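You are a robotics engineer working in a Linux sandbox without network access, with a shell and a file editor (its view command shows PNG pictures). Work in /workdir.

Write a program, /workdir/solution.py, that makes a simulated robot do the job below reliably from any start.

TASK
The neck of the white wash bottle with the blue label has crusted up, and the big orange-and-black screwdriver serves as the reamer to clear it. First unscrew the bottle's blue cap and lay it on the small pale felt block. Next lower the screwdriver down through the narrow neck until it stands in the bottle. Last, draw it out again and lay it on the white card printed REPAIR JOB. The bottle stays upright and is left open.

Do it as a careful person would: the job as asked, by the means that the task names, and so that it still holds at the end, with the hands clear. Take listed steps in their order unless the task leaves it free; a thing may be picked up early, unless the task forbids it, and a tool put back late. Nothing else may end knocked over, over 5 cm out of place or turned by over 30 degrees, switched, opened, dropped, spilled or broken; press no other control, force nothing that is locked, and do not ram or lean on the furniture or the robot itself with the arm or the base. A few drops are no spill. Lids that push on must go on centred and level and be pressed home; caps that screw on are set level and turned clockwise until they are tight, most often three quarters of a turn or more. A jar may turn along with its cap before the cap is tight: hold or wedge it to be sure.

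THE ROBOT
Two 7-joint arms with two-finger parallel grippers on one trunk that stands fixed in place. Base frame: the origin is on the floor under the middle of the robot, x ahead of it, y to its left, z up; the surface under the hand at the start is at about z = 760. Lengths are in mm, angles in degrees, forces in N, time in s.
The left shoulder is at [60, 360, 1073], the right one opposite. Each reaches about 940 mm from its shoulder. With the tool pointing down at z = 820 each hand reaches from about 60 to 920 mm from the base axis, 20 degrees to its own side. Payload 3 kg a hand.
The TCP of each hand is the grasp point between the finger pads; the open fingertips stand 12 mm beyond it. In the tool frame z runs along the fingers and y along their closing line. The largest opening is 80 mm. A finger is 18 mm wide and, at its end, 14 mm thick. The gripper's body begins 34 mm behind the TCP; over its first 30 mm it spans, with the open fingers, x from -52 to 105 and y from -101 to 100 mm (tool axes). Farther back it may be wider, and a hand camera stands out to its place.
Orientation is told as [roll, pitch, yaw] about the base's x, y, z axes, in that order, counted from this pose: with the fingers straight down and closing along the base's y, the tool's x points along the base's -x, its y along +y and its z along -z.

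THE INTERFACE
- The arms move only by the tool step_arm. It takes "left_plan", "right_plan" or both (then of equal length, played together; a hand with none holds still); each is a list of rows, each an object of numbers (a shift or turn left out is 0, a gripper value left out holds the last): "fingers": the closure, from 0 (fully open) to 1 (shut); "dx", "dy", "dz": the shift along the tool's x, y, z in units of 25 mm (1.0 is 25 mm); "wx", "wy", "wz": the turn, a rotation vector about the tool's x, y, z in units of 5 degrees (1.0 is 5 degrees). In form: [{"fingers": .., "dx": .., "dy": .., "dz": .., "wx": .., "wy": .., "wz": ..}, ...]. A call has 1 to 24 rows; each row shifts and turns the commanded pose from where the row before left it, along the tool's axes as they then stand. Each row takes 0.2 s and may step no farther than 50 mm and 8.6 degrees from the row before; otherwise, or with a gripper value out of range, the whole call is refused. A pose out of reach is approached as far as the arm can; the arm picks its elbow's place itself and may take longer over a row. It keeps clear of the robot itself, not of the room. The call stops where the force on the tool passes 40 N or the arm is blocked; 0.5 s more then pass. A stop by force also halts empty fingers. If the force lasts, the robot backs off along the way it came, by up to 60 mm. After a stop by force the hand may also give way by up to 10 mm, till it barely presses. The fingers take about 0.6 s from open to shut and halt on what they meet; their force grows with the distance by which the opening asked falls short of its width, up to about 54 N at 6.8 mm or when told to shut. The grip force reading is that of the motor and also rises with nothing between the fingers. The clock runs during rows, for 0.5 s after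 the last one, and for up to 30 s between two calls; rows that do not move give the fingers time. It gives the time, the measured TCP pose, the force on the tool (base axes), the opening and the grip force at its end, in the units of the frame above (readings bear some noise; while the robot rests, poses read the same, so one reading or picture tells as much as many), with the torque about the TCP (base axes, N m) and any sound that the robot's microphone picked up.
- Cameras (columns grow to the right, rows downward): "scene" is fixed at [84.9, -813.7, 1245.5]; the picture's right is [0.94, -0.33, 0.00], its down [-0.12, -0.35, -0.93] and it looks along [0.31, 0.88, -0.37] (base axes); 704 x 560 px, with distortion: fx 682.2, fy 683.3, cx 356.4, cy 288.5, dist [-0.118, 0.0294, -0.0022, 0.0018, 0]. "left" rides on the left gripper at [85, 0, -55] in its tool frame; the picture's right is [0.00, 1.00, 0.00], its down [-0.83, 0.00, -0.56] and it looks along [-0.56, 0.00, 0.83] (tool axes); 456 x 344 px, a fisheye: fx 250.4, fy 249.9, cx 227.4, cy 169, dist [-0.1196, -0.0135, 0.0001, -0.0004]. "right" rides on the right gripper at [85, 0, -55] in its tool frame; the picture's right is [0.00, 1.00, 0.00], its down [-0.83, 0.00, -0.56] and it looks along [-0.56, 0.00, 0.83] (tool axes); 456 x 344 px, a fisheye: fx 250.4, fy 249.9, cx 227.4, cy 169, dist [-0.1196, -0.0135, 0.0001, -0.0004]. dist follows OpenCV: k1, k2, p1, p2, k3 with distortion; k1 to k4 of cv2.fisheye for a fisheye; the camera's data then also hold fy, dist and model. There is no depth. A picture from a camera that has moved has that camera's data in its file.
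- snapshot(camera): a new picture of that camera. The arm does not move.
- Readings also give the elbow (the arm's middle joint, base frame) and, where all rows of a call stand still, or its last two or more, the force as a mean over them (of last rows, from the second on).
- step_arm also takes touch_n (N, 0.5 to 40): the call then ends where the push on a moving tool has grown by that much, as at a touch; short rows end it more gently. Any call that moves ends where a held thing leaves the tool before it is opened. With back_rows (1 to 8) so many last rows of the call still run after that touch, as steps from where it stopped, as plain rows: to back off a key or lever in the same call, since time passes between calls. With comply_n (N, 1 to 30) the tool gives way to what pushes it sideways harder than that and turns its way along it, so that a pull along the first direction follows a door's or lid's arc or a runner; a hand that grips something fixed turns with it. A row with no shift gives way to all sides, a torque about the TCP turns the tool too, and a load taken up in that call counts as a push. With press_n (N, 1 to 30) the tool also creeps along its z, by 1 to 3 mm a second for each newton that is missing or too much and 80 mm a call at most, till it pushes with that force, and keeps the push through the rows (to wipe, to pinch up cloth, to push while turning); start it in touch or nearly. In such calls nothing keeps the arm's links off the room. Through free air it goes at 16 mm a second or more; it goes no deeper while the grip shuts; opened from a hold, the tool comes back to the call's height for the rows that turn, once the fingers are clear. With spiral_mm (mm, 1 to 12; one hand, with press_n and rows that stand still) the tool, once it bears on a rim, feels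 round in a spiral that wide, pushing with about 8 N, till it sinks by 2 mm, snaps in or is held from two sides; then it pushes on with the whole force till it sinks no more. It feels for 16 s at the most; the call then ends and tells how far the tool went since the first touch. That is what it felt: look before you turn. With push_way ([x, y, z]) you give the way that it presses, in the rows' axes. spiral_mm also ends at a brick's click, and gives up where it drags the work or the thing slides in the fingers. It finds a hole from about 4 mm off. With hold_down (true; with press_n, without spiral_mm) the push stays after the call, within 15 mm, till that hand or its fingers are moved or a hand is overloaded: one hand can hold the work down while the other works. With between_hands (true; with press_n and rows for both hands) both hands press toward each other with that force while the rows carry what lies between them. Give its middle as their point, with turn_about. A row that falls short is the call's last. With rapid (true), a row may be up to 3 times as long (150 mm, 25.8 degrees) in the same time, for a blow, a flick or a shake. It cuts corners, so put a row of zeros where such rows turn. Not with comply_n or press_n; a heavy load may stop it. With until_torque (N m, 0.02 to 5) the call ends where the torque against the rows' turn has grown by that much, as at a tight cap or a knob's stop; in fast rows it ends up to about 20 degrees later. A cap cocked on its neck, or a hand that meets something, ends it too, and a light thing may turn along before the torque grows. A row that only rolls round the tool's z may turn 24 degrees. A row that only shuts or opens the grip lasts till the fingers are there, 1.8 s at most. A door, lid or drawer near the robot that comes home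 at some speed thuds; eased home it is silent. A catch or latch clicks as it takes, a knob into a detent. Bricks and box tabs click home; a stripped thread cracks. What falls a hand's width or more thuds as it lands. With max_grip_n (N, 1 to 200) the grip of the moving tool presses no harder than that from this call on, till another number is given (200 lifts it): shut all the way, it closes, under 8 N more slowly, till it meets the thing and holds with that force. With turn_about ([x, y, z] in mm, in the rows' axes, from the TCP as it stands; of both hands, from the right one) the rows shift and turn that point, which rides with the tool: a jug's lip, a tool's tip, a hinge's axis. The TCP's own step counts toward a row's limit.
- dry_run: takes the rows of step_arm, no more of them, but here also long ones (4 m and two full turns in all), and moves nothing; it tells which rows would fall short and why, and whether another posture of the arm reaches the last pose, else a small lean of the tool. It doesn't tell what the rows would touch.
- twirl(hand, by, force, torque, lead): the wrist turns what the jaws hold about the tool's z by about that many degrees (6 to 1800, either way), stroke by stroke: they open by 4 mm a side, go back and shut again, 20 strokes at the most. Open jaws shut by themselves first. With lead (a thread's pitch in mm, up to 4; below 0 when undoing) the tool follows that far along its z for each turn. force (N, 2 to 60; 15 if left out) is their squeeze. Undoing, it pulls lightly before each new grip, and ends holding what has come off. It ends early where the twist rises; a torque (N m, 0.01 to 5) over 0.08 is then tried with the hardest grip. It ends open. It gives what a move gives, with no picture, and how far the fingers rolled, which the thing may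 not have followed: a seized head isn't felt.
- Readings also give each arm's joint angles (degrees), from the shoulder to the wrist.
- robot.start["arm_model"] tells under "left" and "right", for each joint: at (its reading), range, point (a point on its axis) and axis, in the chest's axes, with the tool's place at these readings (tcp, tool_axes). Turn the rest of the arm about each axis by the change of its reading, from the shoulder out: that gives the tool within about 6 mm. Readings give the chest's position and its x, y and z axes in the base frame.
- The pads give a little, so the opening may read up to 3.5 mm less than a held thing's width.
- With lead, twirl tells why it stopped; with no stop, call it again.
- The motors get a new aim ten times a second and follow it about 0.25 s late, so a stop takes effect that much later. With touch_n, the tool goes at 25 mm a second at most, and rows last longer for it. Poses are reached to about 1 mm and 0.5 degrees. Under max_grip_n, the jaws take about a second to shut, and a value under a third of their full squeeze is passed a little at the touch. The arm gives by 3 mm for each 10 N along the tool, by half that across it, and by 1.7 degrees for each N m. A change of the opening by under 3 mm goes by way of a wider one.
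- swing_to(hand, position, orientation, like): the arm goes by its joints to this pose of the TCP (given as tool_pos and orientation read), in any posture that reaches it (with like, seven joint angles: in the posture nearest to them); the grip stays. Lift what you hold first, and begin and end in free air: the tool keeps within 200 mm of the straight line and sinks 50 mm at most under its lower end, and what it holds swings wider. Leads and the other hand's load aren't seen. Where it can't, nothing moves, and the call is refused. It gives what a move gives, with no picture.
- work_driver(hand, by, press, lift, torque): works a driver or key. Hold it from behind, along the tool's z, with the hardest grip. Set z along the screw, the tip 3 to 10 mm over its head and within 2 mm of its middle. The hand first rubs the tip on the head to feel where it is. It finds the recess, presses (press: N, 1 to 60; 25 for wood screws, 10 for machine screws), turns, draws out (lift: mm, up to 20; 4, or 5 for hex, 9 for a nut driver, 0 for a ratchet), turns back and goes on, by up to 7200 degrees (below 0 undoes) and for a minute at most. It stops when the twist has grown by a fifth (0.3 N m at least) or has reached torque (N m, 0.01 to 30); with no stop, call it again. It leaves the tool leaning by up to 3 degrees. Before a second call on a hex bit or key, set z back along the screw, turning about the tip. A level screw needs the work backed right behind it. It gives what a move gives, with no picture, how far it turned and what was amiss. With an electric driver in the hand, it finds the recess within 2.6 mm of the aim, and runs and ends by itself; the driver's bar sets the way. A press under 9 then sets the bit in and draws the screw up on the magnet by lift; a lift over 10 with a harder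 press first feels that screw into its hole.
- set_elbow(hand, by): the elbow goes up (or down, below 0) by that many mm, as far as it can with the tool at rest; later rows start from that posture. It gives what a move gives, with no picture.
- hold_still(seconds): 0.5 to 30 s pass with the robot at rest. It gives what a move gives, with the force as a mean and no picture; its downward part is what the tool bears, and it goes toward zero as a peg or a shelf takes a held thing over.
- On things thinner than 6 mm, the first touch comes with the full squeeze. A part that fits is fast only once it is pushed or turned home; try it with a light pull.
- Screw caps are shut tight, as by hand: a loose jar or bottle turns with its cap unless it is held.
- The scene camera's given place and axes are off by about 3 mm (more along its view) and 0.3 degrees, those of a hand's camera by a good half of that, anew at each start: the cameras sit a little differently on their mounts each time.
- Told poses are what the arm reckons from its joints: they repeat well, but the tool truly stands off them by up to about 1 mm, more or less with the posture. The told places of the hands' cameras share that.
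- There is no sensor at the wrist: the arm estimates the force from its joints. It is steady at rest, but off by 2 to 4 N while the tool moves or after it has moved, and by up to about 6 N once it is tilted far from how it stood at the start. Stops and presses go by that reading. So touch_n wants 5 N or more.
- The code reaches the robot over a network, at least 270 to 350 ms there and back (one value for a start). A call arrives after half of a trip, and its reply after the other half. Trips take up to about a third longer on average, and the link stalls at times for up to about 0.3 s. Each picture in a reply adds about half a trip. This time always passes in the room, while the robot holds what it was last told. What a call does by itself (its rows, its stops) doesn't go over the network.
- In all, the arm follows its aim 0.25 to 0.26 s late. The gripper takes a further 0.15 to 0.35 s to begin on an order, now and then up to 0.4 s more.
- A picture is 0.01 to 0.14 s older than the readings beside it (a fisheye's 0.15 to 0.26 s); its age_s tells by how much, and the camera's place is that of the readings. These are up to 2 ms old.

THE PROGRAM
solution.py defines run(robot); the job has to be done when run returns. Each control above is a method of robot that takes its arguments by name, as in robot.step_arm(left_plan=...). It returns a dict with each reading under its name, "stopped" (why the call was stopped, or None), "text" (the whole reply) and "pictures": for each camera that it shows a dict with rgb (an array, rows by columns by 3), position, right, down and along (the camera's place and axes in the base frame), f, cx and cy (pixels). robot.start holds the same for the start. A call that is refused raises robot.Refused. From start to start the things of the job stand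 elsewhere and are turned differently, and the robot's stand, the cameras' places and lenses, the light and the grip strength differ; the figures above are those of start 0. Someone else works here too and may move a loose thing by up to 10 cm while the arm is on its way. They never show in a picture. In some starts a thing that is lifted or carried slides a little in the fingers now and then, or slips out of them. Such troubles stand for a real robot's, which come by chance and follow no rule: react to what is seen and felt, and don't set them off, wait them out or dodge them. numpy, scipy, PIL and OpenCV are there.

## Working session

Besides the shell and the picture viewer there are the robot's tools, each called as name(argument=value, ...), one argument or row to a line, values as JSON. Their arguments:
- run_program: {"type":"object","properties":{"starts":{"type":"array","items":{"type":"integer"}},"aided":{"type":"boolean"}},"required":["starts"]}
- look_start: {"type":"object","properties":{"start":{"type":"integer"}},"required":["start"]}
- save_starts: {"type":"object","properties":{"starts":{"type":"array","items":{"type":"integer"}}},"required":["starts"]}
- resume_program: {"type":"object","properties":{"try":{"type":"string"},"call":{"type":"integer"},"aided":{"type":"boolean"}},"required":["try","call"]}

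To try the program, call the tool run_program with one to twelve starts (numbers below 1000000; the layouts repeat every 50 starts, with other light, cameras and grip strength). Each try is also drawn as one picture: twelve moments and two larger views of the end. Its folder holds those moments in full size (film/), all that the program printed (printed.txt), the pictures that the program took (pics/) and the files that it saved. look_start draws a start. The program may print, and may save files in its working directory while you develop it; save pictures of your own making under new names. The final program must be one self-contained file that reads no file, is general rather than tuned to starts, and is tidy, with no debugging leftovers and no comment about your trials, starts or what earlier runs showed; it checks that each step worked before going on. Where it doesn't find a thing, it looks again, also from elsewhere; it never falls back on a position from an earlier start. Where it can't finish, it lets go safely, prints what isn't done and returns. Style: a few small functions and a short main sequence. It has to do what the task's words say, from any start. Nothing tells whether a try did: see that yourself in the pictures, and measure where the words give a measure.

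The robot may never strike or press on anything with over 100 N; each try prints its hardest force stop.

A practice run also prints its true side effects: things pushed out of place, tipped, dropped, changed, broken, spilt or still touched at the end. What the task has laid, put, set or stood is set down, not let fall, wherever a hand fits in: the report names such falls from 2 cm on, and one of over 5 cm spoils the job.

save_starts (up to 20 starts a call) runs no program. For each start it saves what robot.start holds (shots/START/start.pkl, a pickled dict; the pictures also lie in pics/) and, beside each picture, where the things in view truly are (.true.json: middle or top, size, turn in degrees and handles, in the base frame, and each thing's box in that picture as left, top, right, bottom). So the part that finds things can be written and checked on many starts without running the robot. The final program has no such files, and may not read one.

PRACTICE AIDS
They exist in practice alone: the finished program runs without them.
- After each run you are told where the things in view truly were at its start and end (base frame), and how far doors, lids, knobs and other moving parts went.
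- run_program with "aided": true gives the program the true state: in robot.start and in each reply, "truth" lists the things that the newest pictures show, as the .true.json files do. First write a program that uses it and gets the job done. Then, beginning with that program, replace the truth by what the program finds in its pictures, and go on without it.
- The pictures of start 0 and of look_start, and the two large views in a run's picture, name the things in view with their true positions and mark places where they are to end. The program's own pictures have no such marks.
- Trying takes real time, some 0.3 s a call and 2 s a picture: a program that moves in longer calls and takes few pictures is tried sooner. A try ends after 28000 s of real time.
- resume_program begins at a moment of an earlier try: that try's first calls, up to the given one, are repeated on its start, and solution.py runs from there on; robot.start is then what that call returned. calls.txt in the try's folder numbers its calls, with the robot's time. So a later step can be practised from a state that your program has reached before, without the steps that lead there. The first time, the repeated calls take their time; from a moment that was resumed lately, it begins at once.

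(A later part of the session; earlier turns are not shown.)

View /workdir/dev/o.png

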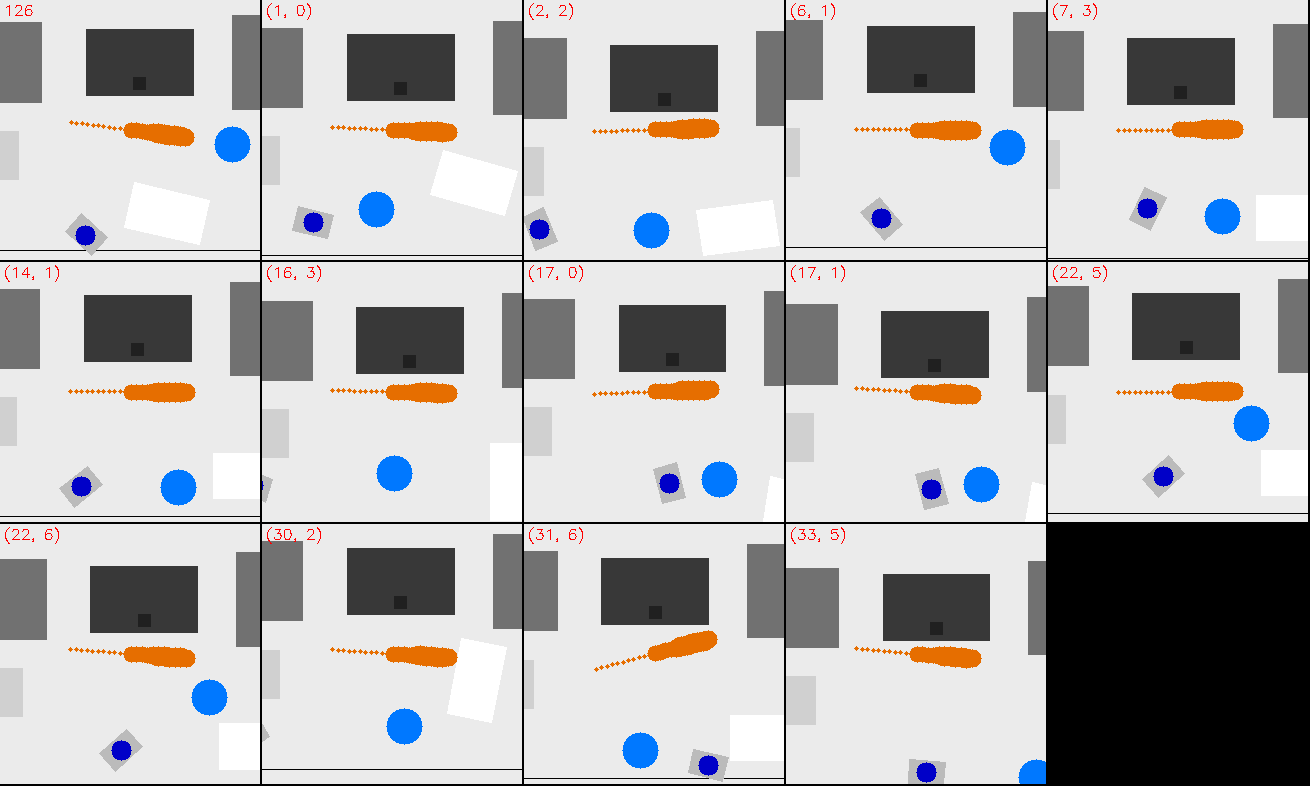

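```bash
cd /workdir; wc -l src/*.py; cat build.sh; cat src/e_job.py
```

```text
   61 src/a_geometry.py
  225 src/b_vision.py
  119 src/c_solids.py
  387 src/d_arm.py
  440 src/e_job.py
   68 src/z_dev.py
 1300 total
#!/bin/bash
cd /workdir
if [ "$1" = final ]; then cat src/[a-e]_*.py | grep -v '# DEV$' > solution.py; else cat src/[a-e]_*.py src/z_dev.py > solution.py; fi
python -m py_compile solution.py && wc -l solution.py


# ---------------------------------------------------------------- ways to take and to put things

Ways = namedtuple("Ways", "routes costs holds")
CAP_FOOT = 145  # height over the bench of the cap on the bottle
TWIRL_HOLD = DOWN @ shift(z=-14.5)


def level(vectors):
    flat = vectors * (1, 1, 0)
    return flat / length(flat)[..., None]


def bottle_holds(cell):
    """Ways to steady the bottle from the side, with the hand's camera on top."""
    yaw, height, pitch = combinations(range(-120, 121, 10), (62, 54, 70), (2, 6))
    tools = pose(place(cell.things["bottle"])) @ shift(z=height) @ turn(z=yaw + 180)
    tools = tools @ turn(y=-90 - pitch) @ shift(z=-6)
    back = -level(axis(tools))
    return Ways(routes_to(tools, 130 * back + 165 * UP, 55 * back, 55 * back),
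                pitch / 3 + abs(height - 60) / 10, None)


def cap_twirls(cell):
    cap = pose(place(cell.things["bottle"]) + CAP_FOOT * UP) @ turn(z=np.arange(0, 360, 15))
    return Ways(routes_to(cap @ inverse(TWIRL_HOLD), 110 * UP, 60 * UP, 70 * UP),
                np.zeros(len(cap)), None)


def cap_grasps(cell):
    yaw, lean = combinations(range(0, 360, 15), (0, 12, -12))
    holds = turn(y=lean) @ TWIRL_HOLD @ shift(z=-abs(lean) / 8)
    tools = pose(place(cell.things["cap"])) @ turn(z=yaw) @ inverse(holds)
    return Ways(routes_to(tools, 185 * UP, 70 * UP, 185 * UP), abs(lean) / 6, holds)


def cap_puts(cell, load):
    yaw, lean, along = combinations(range(0, 360, 15), (0, 7, -7, 14, -14), (0, 8, -8))
    caps = cell.things["block"] @ shift(along, 0, 25 + 16 * np.sin(np.radians(abs(lean))))
    tools = caps @ turn(z=yaw) @ turn(y=lean) @ inverse(load.hold)
    return Ways(routes_to(tools, 170 * UP, 75 * UP, 90 * UP), abs(lean) / 4 + abs(along) / 4, None)


def driver_holds(along, pitch, depth=0):
    """The screwdriver in the tool: the gripped point on its axis, and its angle from the tool's z."""
    near_bottle = np.maximum(along + abs(pitch) - 70, 0) / 3
    costs = np.where(along < 0, abs(along + 50) / 12 + near_bottle, 6 + along / 30)
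    costs = costs + abs(abs(pitch) - 75) / 20 + 2 * (pitch < 0) + depth / 3
    return shift(z=depth) @ turn(y=pitch) @ shift(z=-along), costs


def standing_grasps(cell):
    along, pitch, spin = combinations((-50, -62, -40), (-60, -75, -88), range(0, 360, 15))
    driver, (holds, costs) = cell.things["driver"], driver_holds(along, pitch)
    tools = facing(driver, (1e6, 0, 0)) @ turn(z=spin) @ inverse(holds)
    back = -level(axis(tools))
    return Ways(routes_to(tools, 110 * back + 70 * UP, 60 * back, -135 * axis(driver)), costs, holds)


def lying_grasps(cell, pitches, asides, skews):
    """Fingers that stand aside of the screwdriver, or askew, draw it to them as they close."""
    along, pitch, side, roll, aside, skew, depth = combinations(
        (*range(-80, -19, 10), 15, 35, 55, 70, 82), pitches, (1, -1), (0, 7, -7), asides, skews, (2, 6))
    holds, costs = driver_holds(along, side * pitch, depth)
    driver, balls = facing(cell.things["driver"], 1e6 * UP), round_balls("driver", pose())
    grip = driver @ shift(y=aside, z=along)
    drawn = pose(place(grip)) @ turn(z=skew) @ pose(-place(grip)) @ grip @ shift(z=-along)
    path = np.hstack([carry(share * drawn + (1 - share) * driver, balls[:, :3]) for share in (0.5, 1)])
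    gaps = Planner(cell.arms[0], SPAN).gap(path, np.tile(balls[:, 3], 2), 100, ["driver"])
    free = (gaps > 2) | (abs(aside) + abs(skew) <= 5)
    tools = drawn @ turn(z=roll + 180 * (side < 0)) @ inverse(holds)
    costs = costs + abs(roll) / 8 + abs(aside) / 20 + abs(skew) / 5
    return Ways(routes_to(tools, 190 * UP, 80 * UP, 190 * UP), np.where(free, costs, np.inf), holds)


def grasps(cell, name, opening):
    if name == "cap":
        return cap_grasps(cell)
    if cell.states[name] == "standing":
        return standing_grasps(cell)
    if opening == SPAN:
        return lying_grasps(cell, range(41, 122, 10), (0, 5, -5), [0])
    return lying_grasps(cell, range(51, 112, 20), range(-27, 28, 9), range(-30, 31, 15))


def driver_stands(cell, load):
    drivers = pose(place(cell.things["bottle"])) @ turn(z=np.arange(0, 360, 15)) @ STANDING
    tools = drivers @ inverse(load.hold)
    return Ways(routes_to(tools, 165 * UP, 122 * UP, -50 * level(axis(tools))),
                np.full(len(tools), 0 if load.by_handle else np.inf), None)


def driver_puts(cell, load):
    yaw, roll, along, aside = combinations(range(0, 360, 15), (0, 180), (18, 0), (0, 12, -12))
    drivers = cell.things["card"] @ turn(z=yaw) @ shift(along, aside, 2) @ LYING @ turn(z=roll)
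    across = abs(np.sin(np.radians(yaw)))
    return Ways(routes_to(drivers @ inverse(load.hold), 190 * UP, 80 * UP, 100 * UP),
                4 * across + (18 - along) * (0.1 + across) / 2 + abs(aside) / 6, None)


def bench_puts(cell, load):
    """Ways to lay a load on a free part of the bench, with room round it for the next grip."""
    x, y, yaw, roll = combinations(range(-280, -99, 20), range(-400, 401, 25), range(0, 360, 20), (0, 180))
    spots = cell.things["bath"] @ shift(x, y) @ turn(z=yaw)
    spots = spots @ (LYING if load.name == "driver" else pose()) @ turn(z=roll)
    balls, planner = round_balls(load.name, pose()), Planner(cell.arms[0], SPAN, load)
    points, thick = carry(spots, balls[:, :3]), balls[:, 3] > 14
    free = ((planner.gap(points, balls[:, 3], 100) > 6)
            & (distance(BOXES["card"], cell.things["card"], points).min(1) > 20)
            & (points[..., 0].min(1) > cell.things["bath"][0, 3] - DEPTH + 25))
    room = np.minimum(planner.gap(points[:, thick], 20, 100), planner.gap(points[:, thick] + 80 * UP, 70, 100))
    costs = np.maximum(30 - room, 0) / 3 + length(place(spots) - place(cell.things[load.name])) / 80
    best = np.argsort(np.where(free, costs, np.inf))[:min(free.sum(), 1000)]
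    return Ways(routes_to(spots[best] @ inverse(load.hold), 190 * UP, 60 * UP, 100 * UP), costs[best], None)


PUTS = {"block": cap_puts, "bottle": driver_stands, "card": driver_puts, "bench": bench_puts}
SQUEEZES = {"bottle": 40, "cap": 40, "driver": 200}


def put_plans(arm, load, onto):
    return Planner(arm, SPAN, load, onto).plans(*PUTS[onto](arm.cell, load)[:2])


def plan_pick(cell, name, onto, opening):
    """The best way for either hand to pick a thing up so that it can then put it in its place."""
    ways, options = grasps(cell, name, opening), []
    for arm in (arm for arm in cell.arms if not arm.load):
        tried = []
        for plan in Planner(arm, opening).plans(ways.routes, ways.costs):
            load = Load(name, ways.holds[plan.choice])
            if not any(np.allclose(load.hold, hold) for hold in tried):
                tried.append(load.hold)
                detour = onto == "bottle" and not load.by_handle
                put = next(put_plans(arm, load, "bench" if detour else onto), None)
                options.append(put and (plan.cost + put.cost, plan, load, opening))
            if len(tried) >= (2 if any(options) else 12):
                break
    return cheapest(options, f"pick up the {name}")[1:]


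def plan_unscrewing(cell):
    """Plans for one hand to steady the bottle and for the other to twirl the cap."""
    holds, twirls, options = bottle_holds(cell), cap_twirls(cell), []
    for twirler in cell.arms:
        put = next(put_plans(twirler, Load("cap", TWIRL_HOLD), "block"), None)
        in_the_way = np.maximum(-holds.routes[:, 2, 1, 2] * np.sign(twirler.chain.points[1, 1]), 0)
        plans = Planner(twirler.other, 80).plans(holds.routes, holds.costs + 4 * in_the_way)
        for hold in islice(plans, 20):
            if Planner(twirler, 40, beside=hold.postures[2]).hand_gap(twirls.routes[:, 2]).min() > 3:
                twirl = next(Planner(twirler, SPAN, beside=hold.postures[::2]).plans(*twirls[:2]), None)
                if twirl:
                    options.append((hold.cost + twirl.cost + (put.cost if put else 99), hold, twirl))
                    break
    return cheapest(options, "unscrew the cap")[1:]


def plan_reaming(arm):
    """Plans to stand the screwdriver in the bottle, and for the other hand's camera to watch."""
    neck = place(arm.cell.things["bottle"]) + 150 * UP
    for plan in islice(put_plans(arm, arm.load, "bottle"), 10):
        bearing = np.degrees(np.arctan2(plan.route[2, 1, 1], plan.route[2, 0, 1]))
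        views = Planner(arm.other, 80, beside=plan.postures[1]).viewpoints(
            [neck, neck + 150 * UP], 250, (-55, 55, -45, 45, -65, 65), bearing, ("bottle", "driver"))
        for view in islice(views, 5):
            around = Planner(arm, SPAN, arm.load, "bottle", view.postures[0])
            if min(around.hand_gap(plan.route).min(), around.link_gap(plan.postures).min()) > 12:
                return plan, view
    raise Blocked("there is no way to lower the screwdriver into the bottle")


def renewed(plan, ways):
    """The plan's route after a new look, if it is still much the same and still clear."""
    route = ways.routes[plan.choice]
    change = inverse(plan.route[2]) @ route[2]
    if length(place(change)) > 15 or length(rotation_vector(change)) > 12:
        raise Mishap("a thing has moved")
    if plan.planner.hand_gap(waypoints(route)).min() < -0.5:
        raise Mishap("a thing is in the hand's way")
    return route


# ---------------------------------------------------------------- picking up and putting down

def approach(plan, name, ways):
    """Go down to the plan's hover pose, looking at the thing on the way; return the route.

    Close up, a load hides too much for a second look.
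    """
    arm = plan.planner.arm
    arm.enter(plan)
    for _ in range(1 if arm.load else 2):
        arm.cell.confirm(name, arm.look())
        route = renewed(plan, ways())
        arm.slide(route[1])
    return route


def pick_up(cell, name, onto):
    cell.need(name)
    try:
        plan, load, opening = plan_pick(cell, name, onto, SPAN)
    except Blocked:
        plan, load, opening = plan_pick(cell, name, onto, 80)
    arm = plan.planner.arm
    arm.open(opening)
    route = approach(plan, name, lambda: grasps(cell, name, opening))
    arm.way_out.append(route[1])
    cell.doubt(name)
    if arm.slide(route[2], 5, touch_n=10):
        raise Mishap(f"the {arm.name} hand met something on its way to the {name}")
    arm.grip(load.width, SQUEEZES[name])
    arm.load, arm.way_out = load, [route[3]]
    arm.leave()
    return arm


def lower(arm, route):
    """Lower the load until it rests, then let go and draw back."""
    name = arm.load.name
    arm.way_out.append(route[1])
    touched = (arm.slide(shift(z=6) @ route[2], 5, touch_n=6)
               or arm.slide(shift(z=-13) @ route[2], 1.2, touch_n=5))
    log('lower', arm.name, touched, place(arm.pose)[2] - place(route[2])[2])  # DEV
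    if not touched or place(arm.pose)[2] > place(route[2])[2] + 14:
        raise Mishap(f"the {name} did not come to rest where it should")
    arm.cell.things[name] = arm.pose @ arm.load.hold
    arm.open(SPAN)
    arm.way_out.pop()
    arm.slide(route[3])


def set_aside(arm):
    name = arm.load.name
    plan = cheapest(islice(put_plans(arm, arm.load, "bench"), 1), f"lay the {name} down")
    arm.enter(plan)
    arm.slide(plan.route[1])
    lower(arm, plan.route)
    arm.cell.see(name, arm.look())


def fetch(cell, name, onto):
    """A plan to put a thing in its place, once it is in a hand.

    If it cannot get there as it is held, it is laid on the bench and taken anew.
    """
    for _ in range(3):
        arm = cell.carrier(name) or pick_up(cell, name, onto)
        cell.need(onto)
        plan = next(put_plans(arm, arm.load, onto), None)
        if plan:
            return plan
        set_aside(arm)
    raise Blocked(f"there is no way to bring the {name} to the {onto}")


def put(cell, name, onto):
    """Lay a thing in its place and return a picture of it there."""
    plan = fetch(cell, name, onto)
    arm = plan.planner.arm
    lower(arm, approach(plan, onto, lambda: PUTS[onto](cell, arm.load)))
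    return arm.look()


def gauge_neck(cell, view):
    """Correct the bottle's place across a slanting view; along it, the last place is the surer."""
    last = cell.things["bottle"]
    cell.confirm("bottle", view)
    ray = level(place(last) - view.eye)
    depth = place(cell.things["bottle"] - last) @ ray
    if abs(depth) > 12:
        cell.doubt("bottle")
        raise Mishap("the bottle has moved")
    cell.things["bottle"] = pose(-depth * ray) @ cell.things["bottle"]


def gauge_load(arm, *views):
    """Measure how the screwdriver has slid and turned between the pads."""
    look = LOOKS["driver"]["lying"]._replace(spread=(6, 1.5, 4, 2.5, 7, 4))
    held = arm.pose @ arm.load.hold
    found, score = refine("driver", look, held, views, arm.pose)
    log('gauge', arm, found, score); aid('gauge', 'driver', found)  # DEV
    if score < 0.35:
        back_off(arm.cell)
        set_aside(arm)
        raise Mishap("the screwdriver is not to be seen in the hand")
    arm.load = Load("driver", inverse(arm.pose) @ facing(found, 1e6 * held[:3, 0]))


def lies_on(cell, name, state, onto, within):
    cell.need(name)
    offset = place(inverse(cell.things[onto]) @ cell.things[name])[:2]
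    return cell.states.get(name) == state and bool((abs(offset) < within).all())


# ---------------------------------------------------------------- the job

def steady_bottle(cell, hold, twirl):
    """Grip the bottle with one hand, and bring the other one over its cap."""
    holder, twirler = hold.planner.arm, twirl.planner.arm
    holder.open(80)
    holder.enter(hold)
    cell.confirm("bottle", holder.look())
    holder.slide(renewed(hold, bottle_holds(cell))[1])
    twirler.open(SPAN)
    twirler.enter(twirl, alone=False)
    holder.way_out.append(holder.pose)
    for back in (55, 36, 18, 0):
        cell.confirm("bottle", twirler.look())
        route = renewed(hold, bottle_holds(cell))
        holder.slide(pose(back / 55 * (place(route[1]) - place(route[2]))) @ route[2], 12)
        holder.way_out[-1] = route[3]
    holder.grip(60, SQUEEZES["bottle"])
    twirler.slide(renewed(twirl, cap_twirls(cell))[1])
    cell.confirm("bottle", twirler.look())
    return holder, twirler


def unscrew_cap(cell):
    hold, twirl = plan_unscrewing(cell)
    holder, twirler = steady_bottle(cell, hold, twirl)
    route = renewed(twirl, cap_twirls(cell))
    twirler.slide(route[1])
    twirler.way_out.append(route[3])
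    twirler.slide(route[2], 15)
    twirler.grip(32, SQUEEZES["cap"])
    cell.reading = cell.robot.twirl(hand=twirler.name, by=-900, force=SQUEEZES["cap"], lead=-3)
    log('twirl', cell.reading["text"][-200:], twirler.opening)  # DEV
    twirler.way_out = [shift(z=70) @ twirler.pose]
    cell.doubt("bottle")
    if "come off" not in cell.reading["text"]:
        raise Mishap("the cap has not come off")
    twirler.load, cell.things["cap"] = Load("cap", TWIRL_HOLD), twirler.pose @ TWIRL_HOLD
    twirler.leave()
    holder.open(65)  # the bottle settles between the fingers before they leave it
    holder.open(80)
    holder.leave()
    cell.see("bottle", twirler.look())


def open_bottle(cell):
    if not cell.carrier("cap"):
        cell.need("bottle", *(name for name in ("block", "driver", "card") if name not in cell.things))
        if cell.states["bottle"] == "shut":
            unscrew_cap(cell)
    lay_cap(cell)


def lay_cap(cell):
    if not lies_on(cell, "cap", "on block", "block", (24, 14)):
        cell.see("cap", put(cell, "cap", "block"))
        if not lies_on(cell, "cap", "on block", "block", (24, 14)):
            raise Mishap("the cap is not on the block")


def stand_driver(cell):
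    arm = fetch(cell, "driver", "bottle").planner.arm
    plan, watch = plan_reaming(arm)
    arm.enter(plan)
    arm.other.enter(watch, alone=False)
    arm.slide(plan.route[1])
    for _ in range(2):
        view = arm.other.look()
        gauge_neck(cell, view)
        gauge_load(arm, view, arm.look())
        route = renewed(plan, driver_stands(cell, arm.load))
        arm.slide(route[1])
    cell.doubt("bottle")
    lower(arm, route)
    cell.reading = cell.robot.hold_still(seconds=1)
    cell.see("driver", arm.other.look())
    cell.need("driver")
    if cell.states["driver"] != "standing":
        raise Mishap("the screwdriver does not stand in the bottle")


def lay_driver(cell):
    if not lies_on(cell, "driver", "lying", "card", (45, 28)):
        view = put(cell, "driver", "card")
        cell.see("driver", view)
        cell.see("card", view)
        cell.need("card")
        if not lies_on(cell, "driver", "lying", "card", (45, 28)):
            raise Mishap("the screwdriver is not on the card")


def look_over(cell):
    cell.doubt("bottle", "cap", "driver", "card")
    cell.need("bottle", "cap", "driver", "card")
    lay_cap(cell)
    lay_driver(cell)


def back_off(cell):
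    """Let go of whatever is gripped but not carried, and draw both hands into free air."""
    for arm in sorted(cell.arms, key=lambda arm: -place(arm.pose)[2]):
        if not arm.load:
            arm.open(80 if arm.opening > 57 else SPAN)
        arm.leave()


def stand_down(cell):
    back_off(cell)
    for arm in cell.arms:
        if arm.load:
            set_aside(arm)
    cell.arms[0].leave()
    cell.arms[0].swing_alone(cell.arms[0].rest)


def attempt(cell, what, step, tries=9):
    """Do a step. After a mishap back off and try again, after two with a new look at things."""
    for failures in range(tries):
        try:
            for arm in cell.arms if failures % 4 == 0 else ():
                arm.dead_ends.clear()
            if failures:
                back_off(cell)
            if failures > 1:
                cell.doubt("bottle", "cap", "block", "driver", "card")
            step(cell)
            log('done', step.__name__, cell.reading["t"])  # DEV
            return True
        except (Mishap, cell.robot.Refused) as mishap:
            print(f"While trying to {what}: {mishap}.")
    return False


def run(robot):
    cell = Cell(robot)
    steps = [("unscrew the cap and lay it on the felt block", open_bottle),
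             ("stand the screwdriver in the bottle", stand_driver),
             ("draw the screwdriver out and lay it on the card", lay_driver),
             ("see that everything is still in its place", look_over)]
    while steps and attempt(cell, *steps[0]):
        steps.pop(0)
    if not attempt(cell, "draw back with empty hands", stand_down):
        steps.append(("draw back with empty hands", stand_down))
    print("Not done: " + "; ".join(what for what, _ in steps) if steps else "Done.")
```

```bash
cd /workdir; cat src/d_arm.py
```

```text
# ---------------------------------------------------------------- planning

class Mishap(Exception):
    """A step did not go as planned; it may be tried again."""


class Blocked(Mishap):
    """No clear way was found for an arm."""


class Load(namedtuple("Load", "name hold")):
    """A thing between the fingers; hold is its pose in the tool's frame."""

    @property
    def width(self):
        return 2 * np.interp(inverse(self.hold)[2, 3], *np.array(OUTLINES[self.name]).T)

    @property
    def by_handle(self):
        return self.width > 20


Plan = namedtuple("Plan", "cost planner choice route postures")
TALLEST = 925.0  # swings pass above everything that may stand on the bench
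SPAN = 56  # how far the fingers open round the cap and the screwdriver
HAND_BALLS = box_balls(HAND)


def routes_to(contacts, entry, hover, leave):
    """A route is four tool poses joined by straight lines: entry, hover, contact and exit."""
    offsets = np.stack(np.broadcast_arrays(entry, hover, 0 * place(contacts), leave), -2)
    return pose(offsets) @ contacts[..., None, :, :]


def waypoints(routes):
    thirds = np.arange(3)[:, None] / 3 * np.diff(place(routes), axis=-2)[..., None, :]
    steps = (pose(thirds) @ routes[..., :-1, None, :, :]).reshape(routes.shape[:-3] + (-1, 4, 4))
    return np.concatenate([steps, routes[..., -1:, :, :]], -3)


def subdivide(postures, step):
    """The postures after the first one, with more between them to keep the steps short."""
    return np.vstack([np.linspace(a, b, int(abs(b - a).max() / step) + 2)[1:]
                      for a, b in zip(postures, postures[1:])])


def crowding(gap):
    return np.where(gap < 3, np.inf, 0.05 * np.maximum(14 - gap, 0) ** 2)


class Planner:
    """Finds moves for one arm that keep clear of the things and of the other arm.

    The fingers and the load may come close to the thing named by onto. The other arm is taken
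    to be in the postures beside, or else at its berth.
    """

    def __init__(self, arm, opening, load=None, onto=None, beside=None, floor=BENCH):
        self.arm, self.chain, self.load, self.onto, self.floor = arm, arm.chain, load, onto, floor
        self.fingers, other = box_balls(fingers(opening)), arm.other
        tools, links = other.chain.links(np.atleast_2d(other.berth if beside is None else beside))
        self.solids = {name: (BOXES.get(name) or OUTLINES[name], at)
                       for name, at in arm.cell.things.items() if name != "card"}
        self.solids.pop(load and load.name, None)
        if other.load:
            self.solids[other.load.name] = (OUTLINES[other.load.name], tools[0] @ other.load.hold)
        self.solids["arm"] = ([(*ball[:3], 0, 0, 0, ball[3] + 10) for ball in np.vstack(links)], pose())
        self.solids.update(enumerate((HAND + fingers(80), tool) for tool in tools))

    def gap(self, points, radii=0, dip=0, ignoring=()):
        """How far each row of balls stays from everything, with the floor lowered by dip."""
        gaps = [distance(*solid, points) for name, solid in self.solids.items() if name not in ignoring]
        return (np.min(gaps + [points[..., 2] - self.floor + dip], 0) - radii).min(-1)

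    def hand_gap(self, tools):
        parts = [(HAND_BALLS, 0), (self.fingers, 11, [self.onto])]
        parts += [(round_balls(*self.load), 25, [self.onto])] if self.load else []
        gaps = [self.gap(carry(tools, balls[:, :3]), balls[:, 3], *rest) for balls, *rest in parts]
        lowest = carry(tools, self.fingers[:, :3])[..., 2].min(-1)
        return np.where(lowest < BENCH + 4.5, -1, np.min(gaps, 0))

    def link_gap(self, postures, dip=0):
        links = self.chain.links(postures)[1]
        return self.gap(links[..., :3], links[..., 3] + 6, dip)

    def swing_gap(self, postures):
        tools = self.chain.forward(postures)[0]
        off_shoulder = length((place(tools) - self.chain.points[1])[:, :2]) - 190
        return np.min([self.hand_gap(tools), self.link_gap(postures, 50), off_shoulder], 0)

    def plans(self, routes, costs):
        """Yield plans for those of the routes that the arm can take, the better ones first."""
        reach = length(place(routes[:, 2]) - 207 * axis(routes[:, 2]) - self.chain.points[1])
        rough = costs + np.where(reach > 810, np.inf, np.maximum(reach - 700, 0) / 30)
        for part in np.array_split(np.flatnonzero(np.isfinite(rough)), len(rough) // 500 + 1):
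            rough[part] += crowding(self.hand_gap(routes[part, 2]))
        order = np.argsort(rough)[:min(np.isfinite(rough).sum(), 240)]
        for first in range(0, len(order), 24):
            batch = order[first:first + 24]
            stops = waypoints(routes[batch])
            postures, strain = self.follow(stops)
            totals = costs[batch] + crowding(self.hand_gap(stops).min(1)) + strain
            for i in np.argsort(totals)[:np.isfinite(totals).sum()]:
                yield Plan(totals[i], self, batch[i], routes[batch[i]], postures[i, ::3])

    def follow(self, stops, tries=14):
        """The easiest postures along each row of waypoints, and how hard they are."""
        seeds = RNG.uniform((-90, -30, -70, 60, -150, 20, -170), (90, 60, 70, 160, 150, 150, 80),
                            (len(stops), tries, 7))
        seeds[:, 0], seeds[:, 1] = self.arm.posture, self.arm.rest
        stops = np.repeat(stops, tries, 0)
        posture, _ = self.chain.solve(seeds.reshape(-1, 7), stops[:, 6], 25, relax=0.4)
        posture, _ = self.chain.solve(posture, stops[:, 0])
        postures, fine = [], True
        for goals in stops.swapaxes(0, 1):
            posture, reached = self.chain.solve(posture, goals, 3)
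            postures, fine = postures + [posture], fine & reached
        for entry in self.arm.dead_ends:
            fine = fine & (abs(postures[0] - entry).max(1) > 15)
        postures = np.stack(postures, 1)
        gaps = self.link_gap(postures.reshape(-1, 7)).reshape(len(stops), -1).min(1)
        strain = (crowding(gaps) + np.maximum(60 - gaps, 0) / 40
                  + crowding(self.chain.leeway(postures).min(1))
                  + length(postures[:, 0] - self.arm.posture) / 150
                  + length((postures[:, 6] - self.arm.rest) * (1, 1, 1, 0, 0.5, 0, 0)) / 100
                  + abs(np.diff(postures, axis=1)).max((1, 2)) / 15)
        strain = np.where(fine, strain, np.inf).reshape(-1, tries)
        return postures[strain.argmin(1) + tries * np.arange(len(strain))], strain.min(1)

    def way(self, goal):
        """Postures to swing through, from the present one to the goal."""
        ends, rest = np.array([self.arm.posture, goal]), self.arm.rest
        tools, outward = self.chain.forward(ends)[0], np.sign(self.chain.points[1, 1])
        steps = (shift(z=120), shift(y=200 * outward), shift(y=100 * outward, z=100))
        aside = np.array([self.chain.solve(ends, step @ tools, 10)[0] for step in steps])
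        ways = [[via for via in vias if via is not None] for vias in
                product([None, *aside[:, 0]], [None, rest], [None, *aside[:, 1]])]
        detours = (aside[0].mean(0) + rest) / 2 + RNG.normal(0, 35, (60, 7))
        ways += [[via] for via in np.clip(detours, self.chain.low + 10, self.chain.high - 10)]
        ways = sorted(([ends[0], *way, goal] for way in ways),
                      key=lambda way: length(np.diff(way, axis=0)).sum())
        at_ends = self.swing_gap(ends) - 3
        for way in ways:
            postures = subdivide(way, 3)
            wanted = (at_ends + length(postures[:, None] - ends) / 2).min(1)
            if (self.swing_gap(postures) >= np.minimum(wanted, 25)).all():
                return subdivide(way, 70)
        raise Blocked(f"there is no clear way for the {self.arm.name} arm")

    def viewpoints(self, targets, far, tilts, bearing=0, ignoring=()):
        """Yield plans that give the camera, tilted from straight down, a view of the targets."""
        yaw, tilt, back = combinations(range(0, 360, 20), tilts, (far, 1.2 * far))
        cameras = pose(np.mean(targets, 0)) @ turn(z=yaw + bearing) @ turn(y=tilt) @ DOWN
        cameras = cameras @ shift(z=-back)
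        share = np.linspace(0.1, 1, 30)[:, None, None]
        rays = share * place(cameras)[:, None, None] + (1 - share) * np.array(targets)
        hidden = self.gap(rays.reshape(len(rays), -1, 3), 0, 0, ignoring) < 4
        costs = 3 * np.sin(np.radians(yaw)) ** 2 + abs(abs(tilt) - abs(tilts[0])) / 10 + back / 50
        tools = cameras @ inverse(SIGHT)
        costs += np.maximum(40 - self.hand_gap(tools), 0) / 8
        costs[hidden | (place(tools)[:, 2] < TALLEST + 40)] = np.inf
        return self.plans(routes_to(tools, 0, 0, 0), costs)


def cheapest(plans, what):
    plans = [plan for plan in plans if plan]
    if not plans:
        raise Blocked(f"there is no way to {what}")
    return min(plans, key=lambda plan: plan[0])


# ---------------------------------------------------------------- the robot

class Arm:
    def __init__(self, cell, name):
        self.cell, self.name, start = cell, name, cell.robot.start
        self.chain = Chain(start["arm_model"][name], np.array(start["chest position"]))
        self.rest = np.array([-15, -25, 0, 115, 0, 85, 0.0])
        self.load, self.way_out = None, []
        self.entry, self.dead_ends = self.rest, []  # where the last plan began, and failed ones

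    @property
    def other(self):
        return next(arm for arm in self.cell.arms if arm is not self)

    @property
    def pose(self):
        rotation = Rotation.from_euler("xyz", self.read("orientation"), degrees=True).as_matrix()
        return pose(self.read("tool_pos"), rotation) @ DOWN

    @property
    def posture(self):
        return self.read("joint angles")

    @property
    def berth(self):
        """Where the arm waits while the other one works; a load is not carried about for that."""
        return self.posture if self.load else self.rest

    @property
    def opening(self):
        return float(self.read("gripper_width"))

    def read(self, what):
        return np.array(self.cell.reading[f"{self.name}_{what}"], float)

    def look(self):
        reply = self.cell.robot.snapshot(camera=self.name)
        keep(self, reply)  # DEV
        return View(reply["pictures"][self.name], self.cell.things.get("bath"))

    def command(self, rows, **options):
        for first in range(0, len(rows), 24):
            plan = {f"{self.name}_plan": rows[first:first + 24]}
            self.cell.reading = self.cell.robot.step_arm(**plan, **options)
            if self.cell.reading["stopped"]:
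                break
        return self.cell.reading["stopped"]

    def slide(self, goal, step=30, **options):
        """Move the tool in a straight line; with touch_n, tell whether it touched something."""
        change = inverse(self.pose) @ goal
        spin = rotation_vector(change)
        if length(place(change)) < 0.8 and length(spin) < 0.4:
            return False
        count = int(max(length(place(change)) / step, length(spin) / 6)) + 1
        rows = [np.r_[place(change) @ turn(*spin * k / count)[:3, :3] / 25, spin / 5] / count
                for k in range(count)]
        keys = ("dx", "dy", "dz", "wx", "wy", "wz")
        stopped = self.command([dict(zip(keys, map(float, row))) for row in rows], **options)
        miss = inverse(self.pose) @ goal
        log('slide', self, goal, miss, stopped)  # DEV
        self.check_load()
        if stopped and "force" in stopped and "touch_n" in options:
            return True
        if stopped or length(place(miss)) > 5 or length(rotation_vector(miss)) > 2.5:
            self.dead_ends.append(self.entry)
            raise Mishap(f"the {self.name} hand fell short: {stopped or 'out of reach'}")
        return False

    def swing(self, goal):
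        if abs(goal - self.posture).max() < 5:
            return
        low, high = (Planner(self, self.opening, self.load, None, self.other.posture, floor)
                     for floor in (BENCH, TALLEST))
        if low.swing_gap([goal])[0] < 0:
            raise Blocked(f"something is in the {self.name} arm's way")
        for posture in high.way(goal):
            tool = self.chain.forward([posture])[0][0]
            angles = Rotation.from_matrix((tool @ DOWN)[:3, :3]).as_euler("xyz", degrees=True)
            try:
                self.cell.reading = self.cell.robot.swing_to(
                    hand=self.name, position=place(tool).tolist(), orientation=angles.tolist(),
                    like=posture.tolist())
            except self.cell.robot.Refused as refusal:
                log('refused', self, refusal, self.posture, posture, self.other.posture)  # DEV
                self.dead_ends.append(goal)
                raise Blocked(f"the {self.name} arm cannot swing: {refusal}") from None
            log('swing', self, tool, posture, self.cell.reading["stopped"])  # DEV
            self.check_load()
            if self.cell.reading["stopped"]:
                raise Mishap(f"the {self.name} arm stopped: {self.cell.reading['stopped']}")

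    def swing_alone(self, goal):
        """Swing to the goal and send the other arm to its berth, in whichever order is clear."""
        self.other.leave()
        there, away = (self, goal), (self.other, self.other.berth)
        for moves in ([away, there], [there, away], [(self, self.rest), away, there]):
            try:
                for arm, posture in moves:
                    arm.swing(posture)
                return
            except Blocked:
                continue
        raise Blocked("the arms cannot get past each other")

    def enter(self, plan, alone=True):
        log('enter', self, plan)  # DEV
        self.leave()
        (self.swing_alone if alone else self.swing)(plan.postures[0])
        self.entry, self.way_out = plan.postures[0], [plan.route[0]]

    def leave(self):
        while self.way_out:
            self.slide(self.way_out.pop())

    def open(self, opening):
        self.load = None
        if abs(self.opening - opening) > 3:
            self.command([{"fingers": 1 - opening / 80}])

    def holds(self, width):
        return 0.8 * width - 3.6 < self.opening < width + 7

    def grip(self, width, force):
        opening = self.opening
        self.command([{"fingers": 1}], max_grip_n=force)
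        log('grip', self.name, self.opening)  # DEV
        if not self.holds(width):
            self.open(opening)
            raise Mishap(f"the {self.name} hand did not get its grip")

    def check_load(self):
        if self.load and not self.holds(self.load.width):
            name, self.load = self.load.name, None
            raise Mishap(f"the {name} slipped out of the {self.name} hand")


SURVEY = [(-210, (260, 70, -100, -290)), (-250, (440, 340, 165, -15, -195, -385)),
          (-120, (430, 160, -130, -420)), (110, (300, 0, -300))]  # spots round the bath
SUMMITS = {"bottle": 150, "block": 15}


class Cell:
    """The robot, where things were last seen, and the states of those that are still trusted."""

    def __init__(self, robot):
        self.robot, self.reading = robot, robot.start
        self.things, self.states, self.first_views = {"stand": pose()}, {}, {}
        self.arms = [Arm(self, "left"), Arm(self, "right")]

    def carrier(self, name):
        return next((arm for arm in self.arms if arm.load and arm.load.name == name), None)

    def doubt(self, *names):
        for name in names:
            self.states.pop(name, None)
            self.first_views.pop(name, None)

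    def find(self, name, views, low, high):
        fit = recognise(name, views, low, high, self.things.get(name))
        if fit:
            self.things[name], self.states[name] = fit
            self.first_views.setdefault(name, views[-1])
        if fit and fit[1] == "standing":
            self.things["bottle"], self.states["bottle"] = shift(*place(fit[0])[:2], BENCH), "open"
        return fit

    def see(self, name, view):
        """Look for a thing near its last place. The lean of a standing one needs two views."""
        views = [self.first_views[name], view] if self.states.get(name) == "standing" else [view]
        if not self.find(name, views, place(self.things[name]) - 130, place(self.things[name]) + 130):
            self.doubt(name)

    def confirm(self, name, view):
        self.see(name, view)
        if name not in self.states:
            raise Mishap(f"the {name} is not to be seen where it was")

    def view_of(self, spot, far, tilts):
        """A picture of a spot from the hand that is better placed for it, an empty one if possible."""
        plans = [next(Planner(arm, 80, arm.load).viewpoints([spot], far, tilts), None)
                 for arm in self.arms]
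        empty = [plan for plan in plans if plan and not plan.planner.load]
        plan = cheapest(empty or plans, "look at the bench")
        plan.planner.arm.enter(plan)
        return plan.planner.arm.look()

    def search(self, names, spots, region, far, tilts):
        """Look at spot after spot until all the named things are found in the region."""
        views = []
        for spot in spots:
            try:
                views.append(self.view_of(spot, far, tilts))
            except Blocked:
                log('search blocked', spot)  # DEV
                continue
            names = [name for name in names if not self.find(name, views, *region)]
            if not names:
                return
        raise Mishap("cannot find the " + " or the ".join(names))

    def need(self, *names):
        """Search for those of the things that are neither trusted nor carried."""
        if "bath" not in self.states:
            spots = [(x, y, 880) for y in (200, 0, 400) for x in (590, 830, 700)]
            self.search(["bath"], spots, ((380, -250), (1050, 450)), 360, (-15, -30, -45))
        names = [name for name in names if name not in self.states and not self.carrier(name)]
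        if names:
            bath = place(self.things["bath"])
            spots = [place(self.things[name]) + (0, 0, SUMMITS.get(name, 0))
                     for name in names if name in self.things]
            spots += [bath + (x, y, 15) for x, ys in SURVEY for y in ys]
            self.search(names, spots, (bath - (330, 620, 0), bath + (240, 620, 0)), 320,
                        (-10, -25, 10, -40))
```

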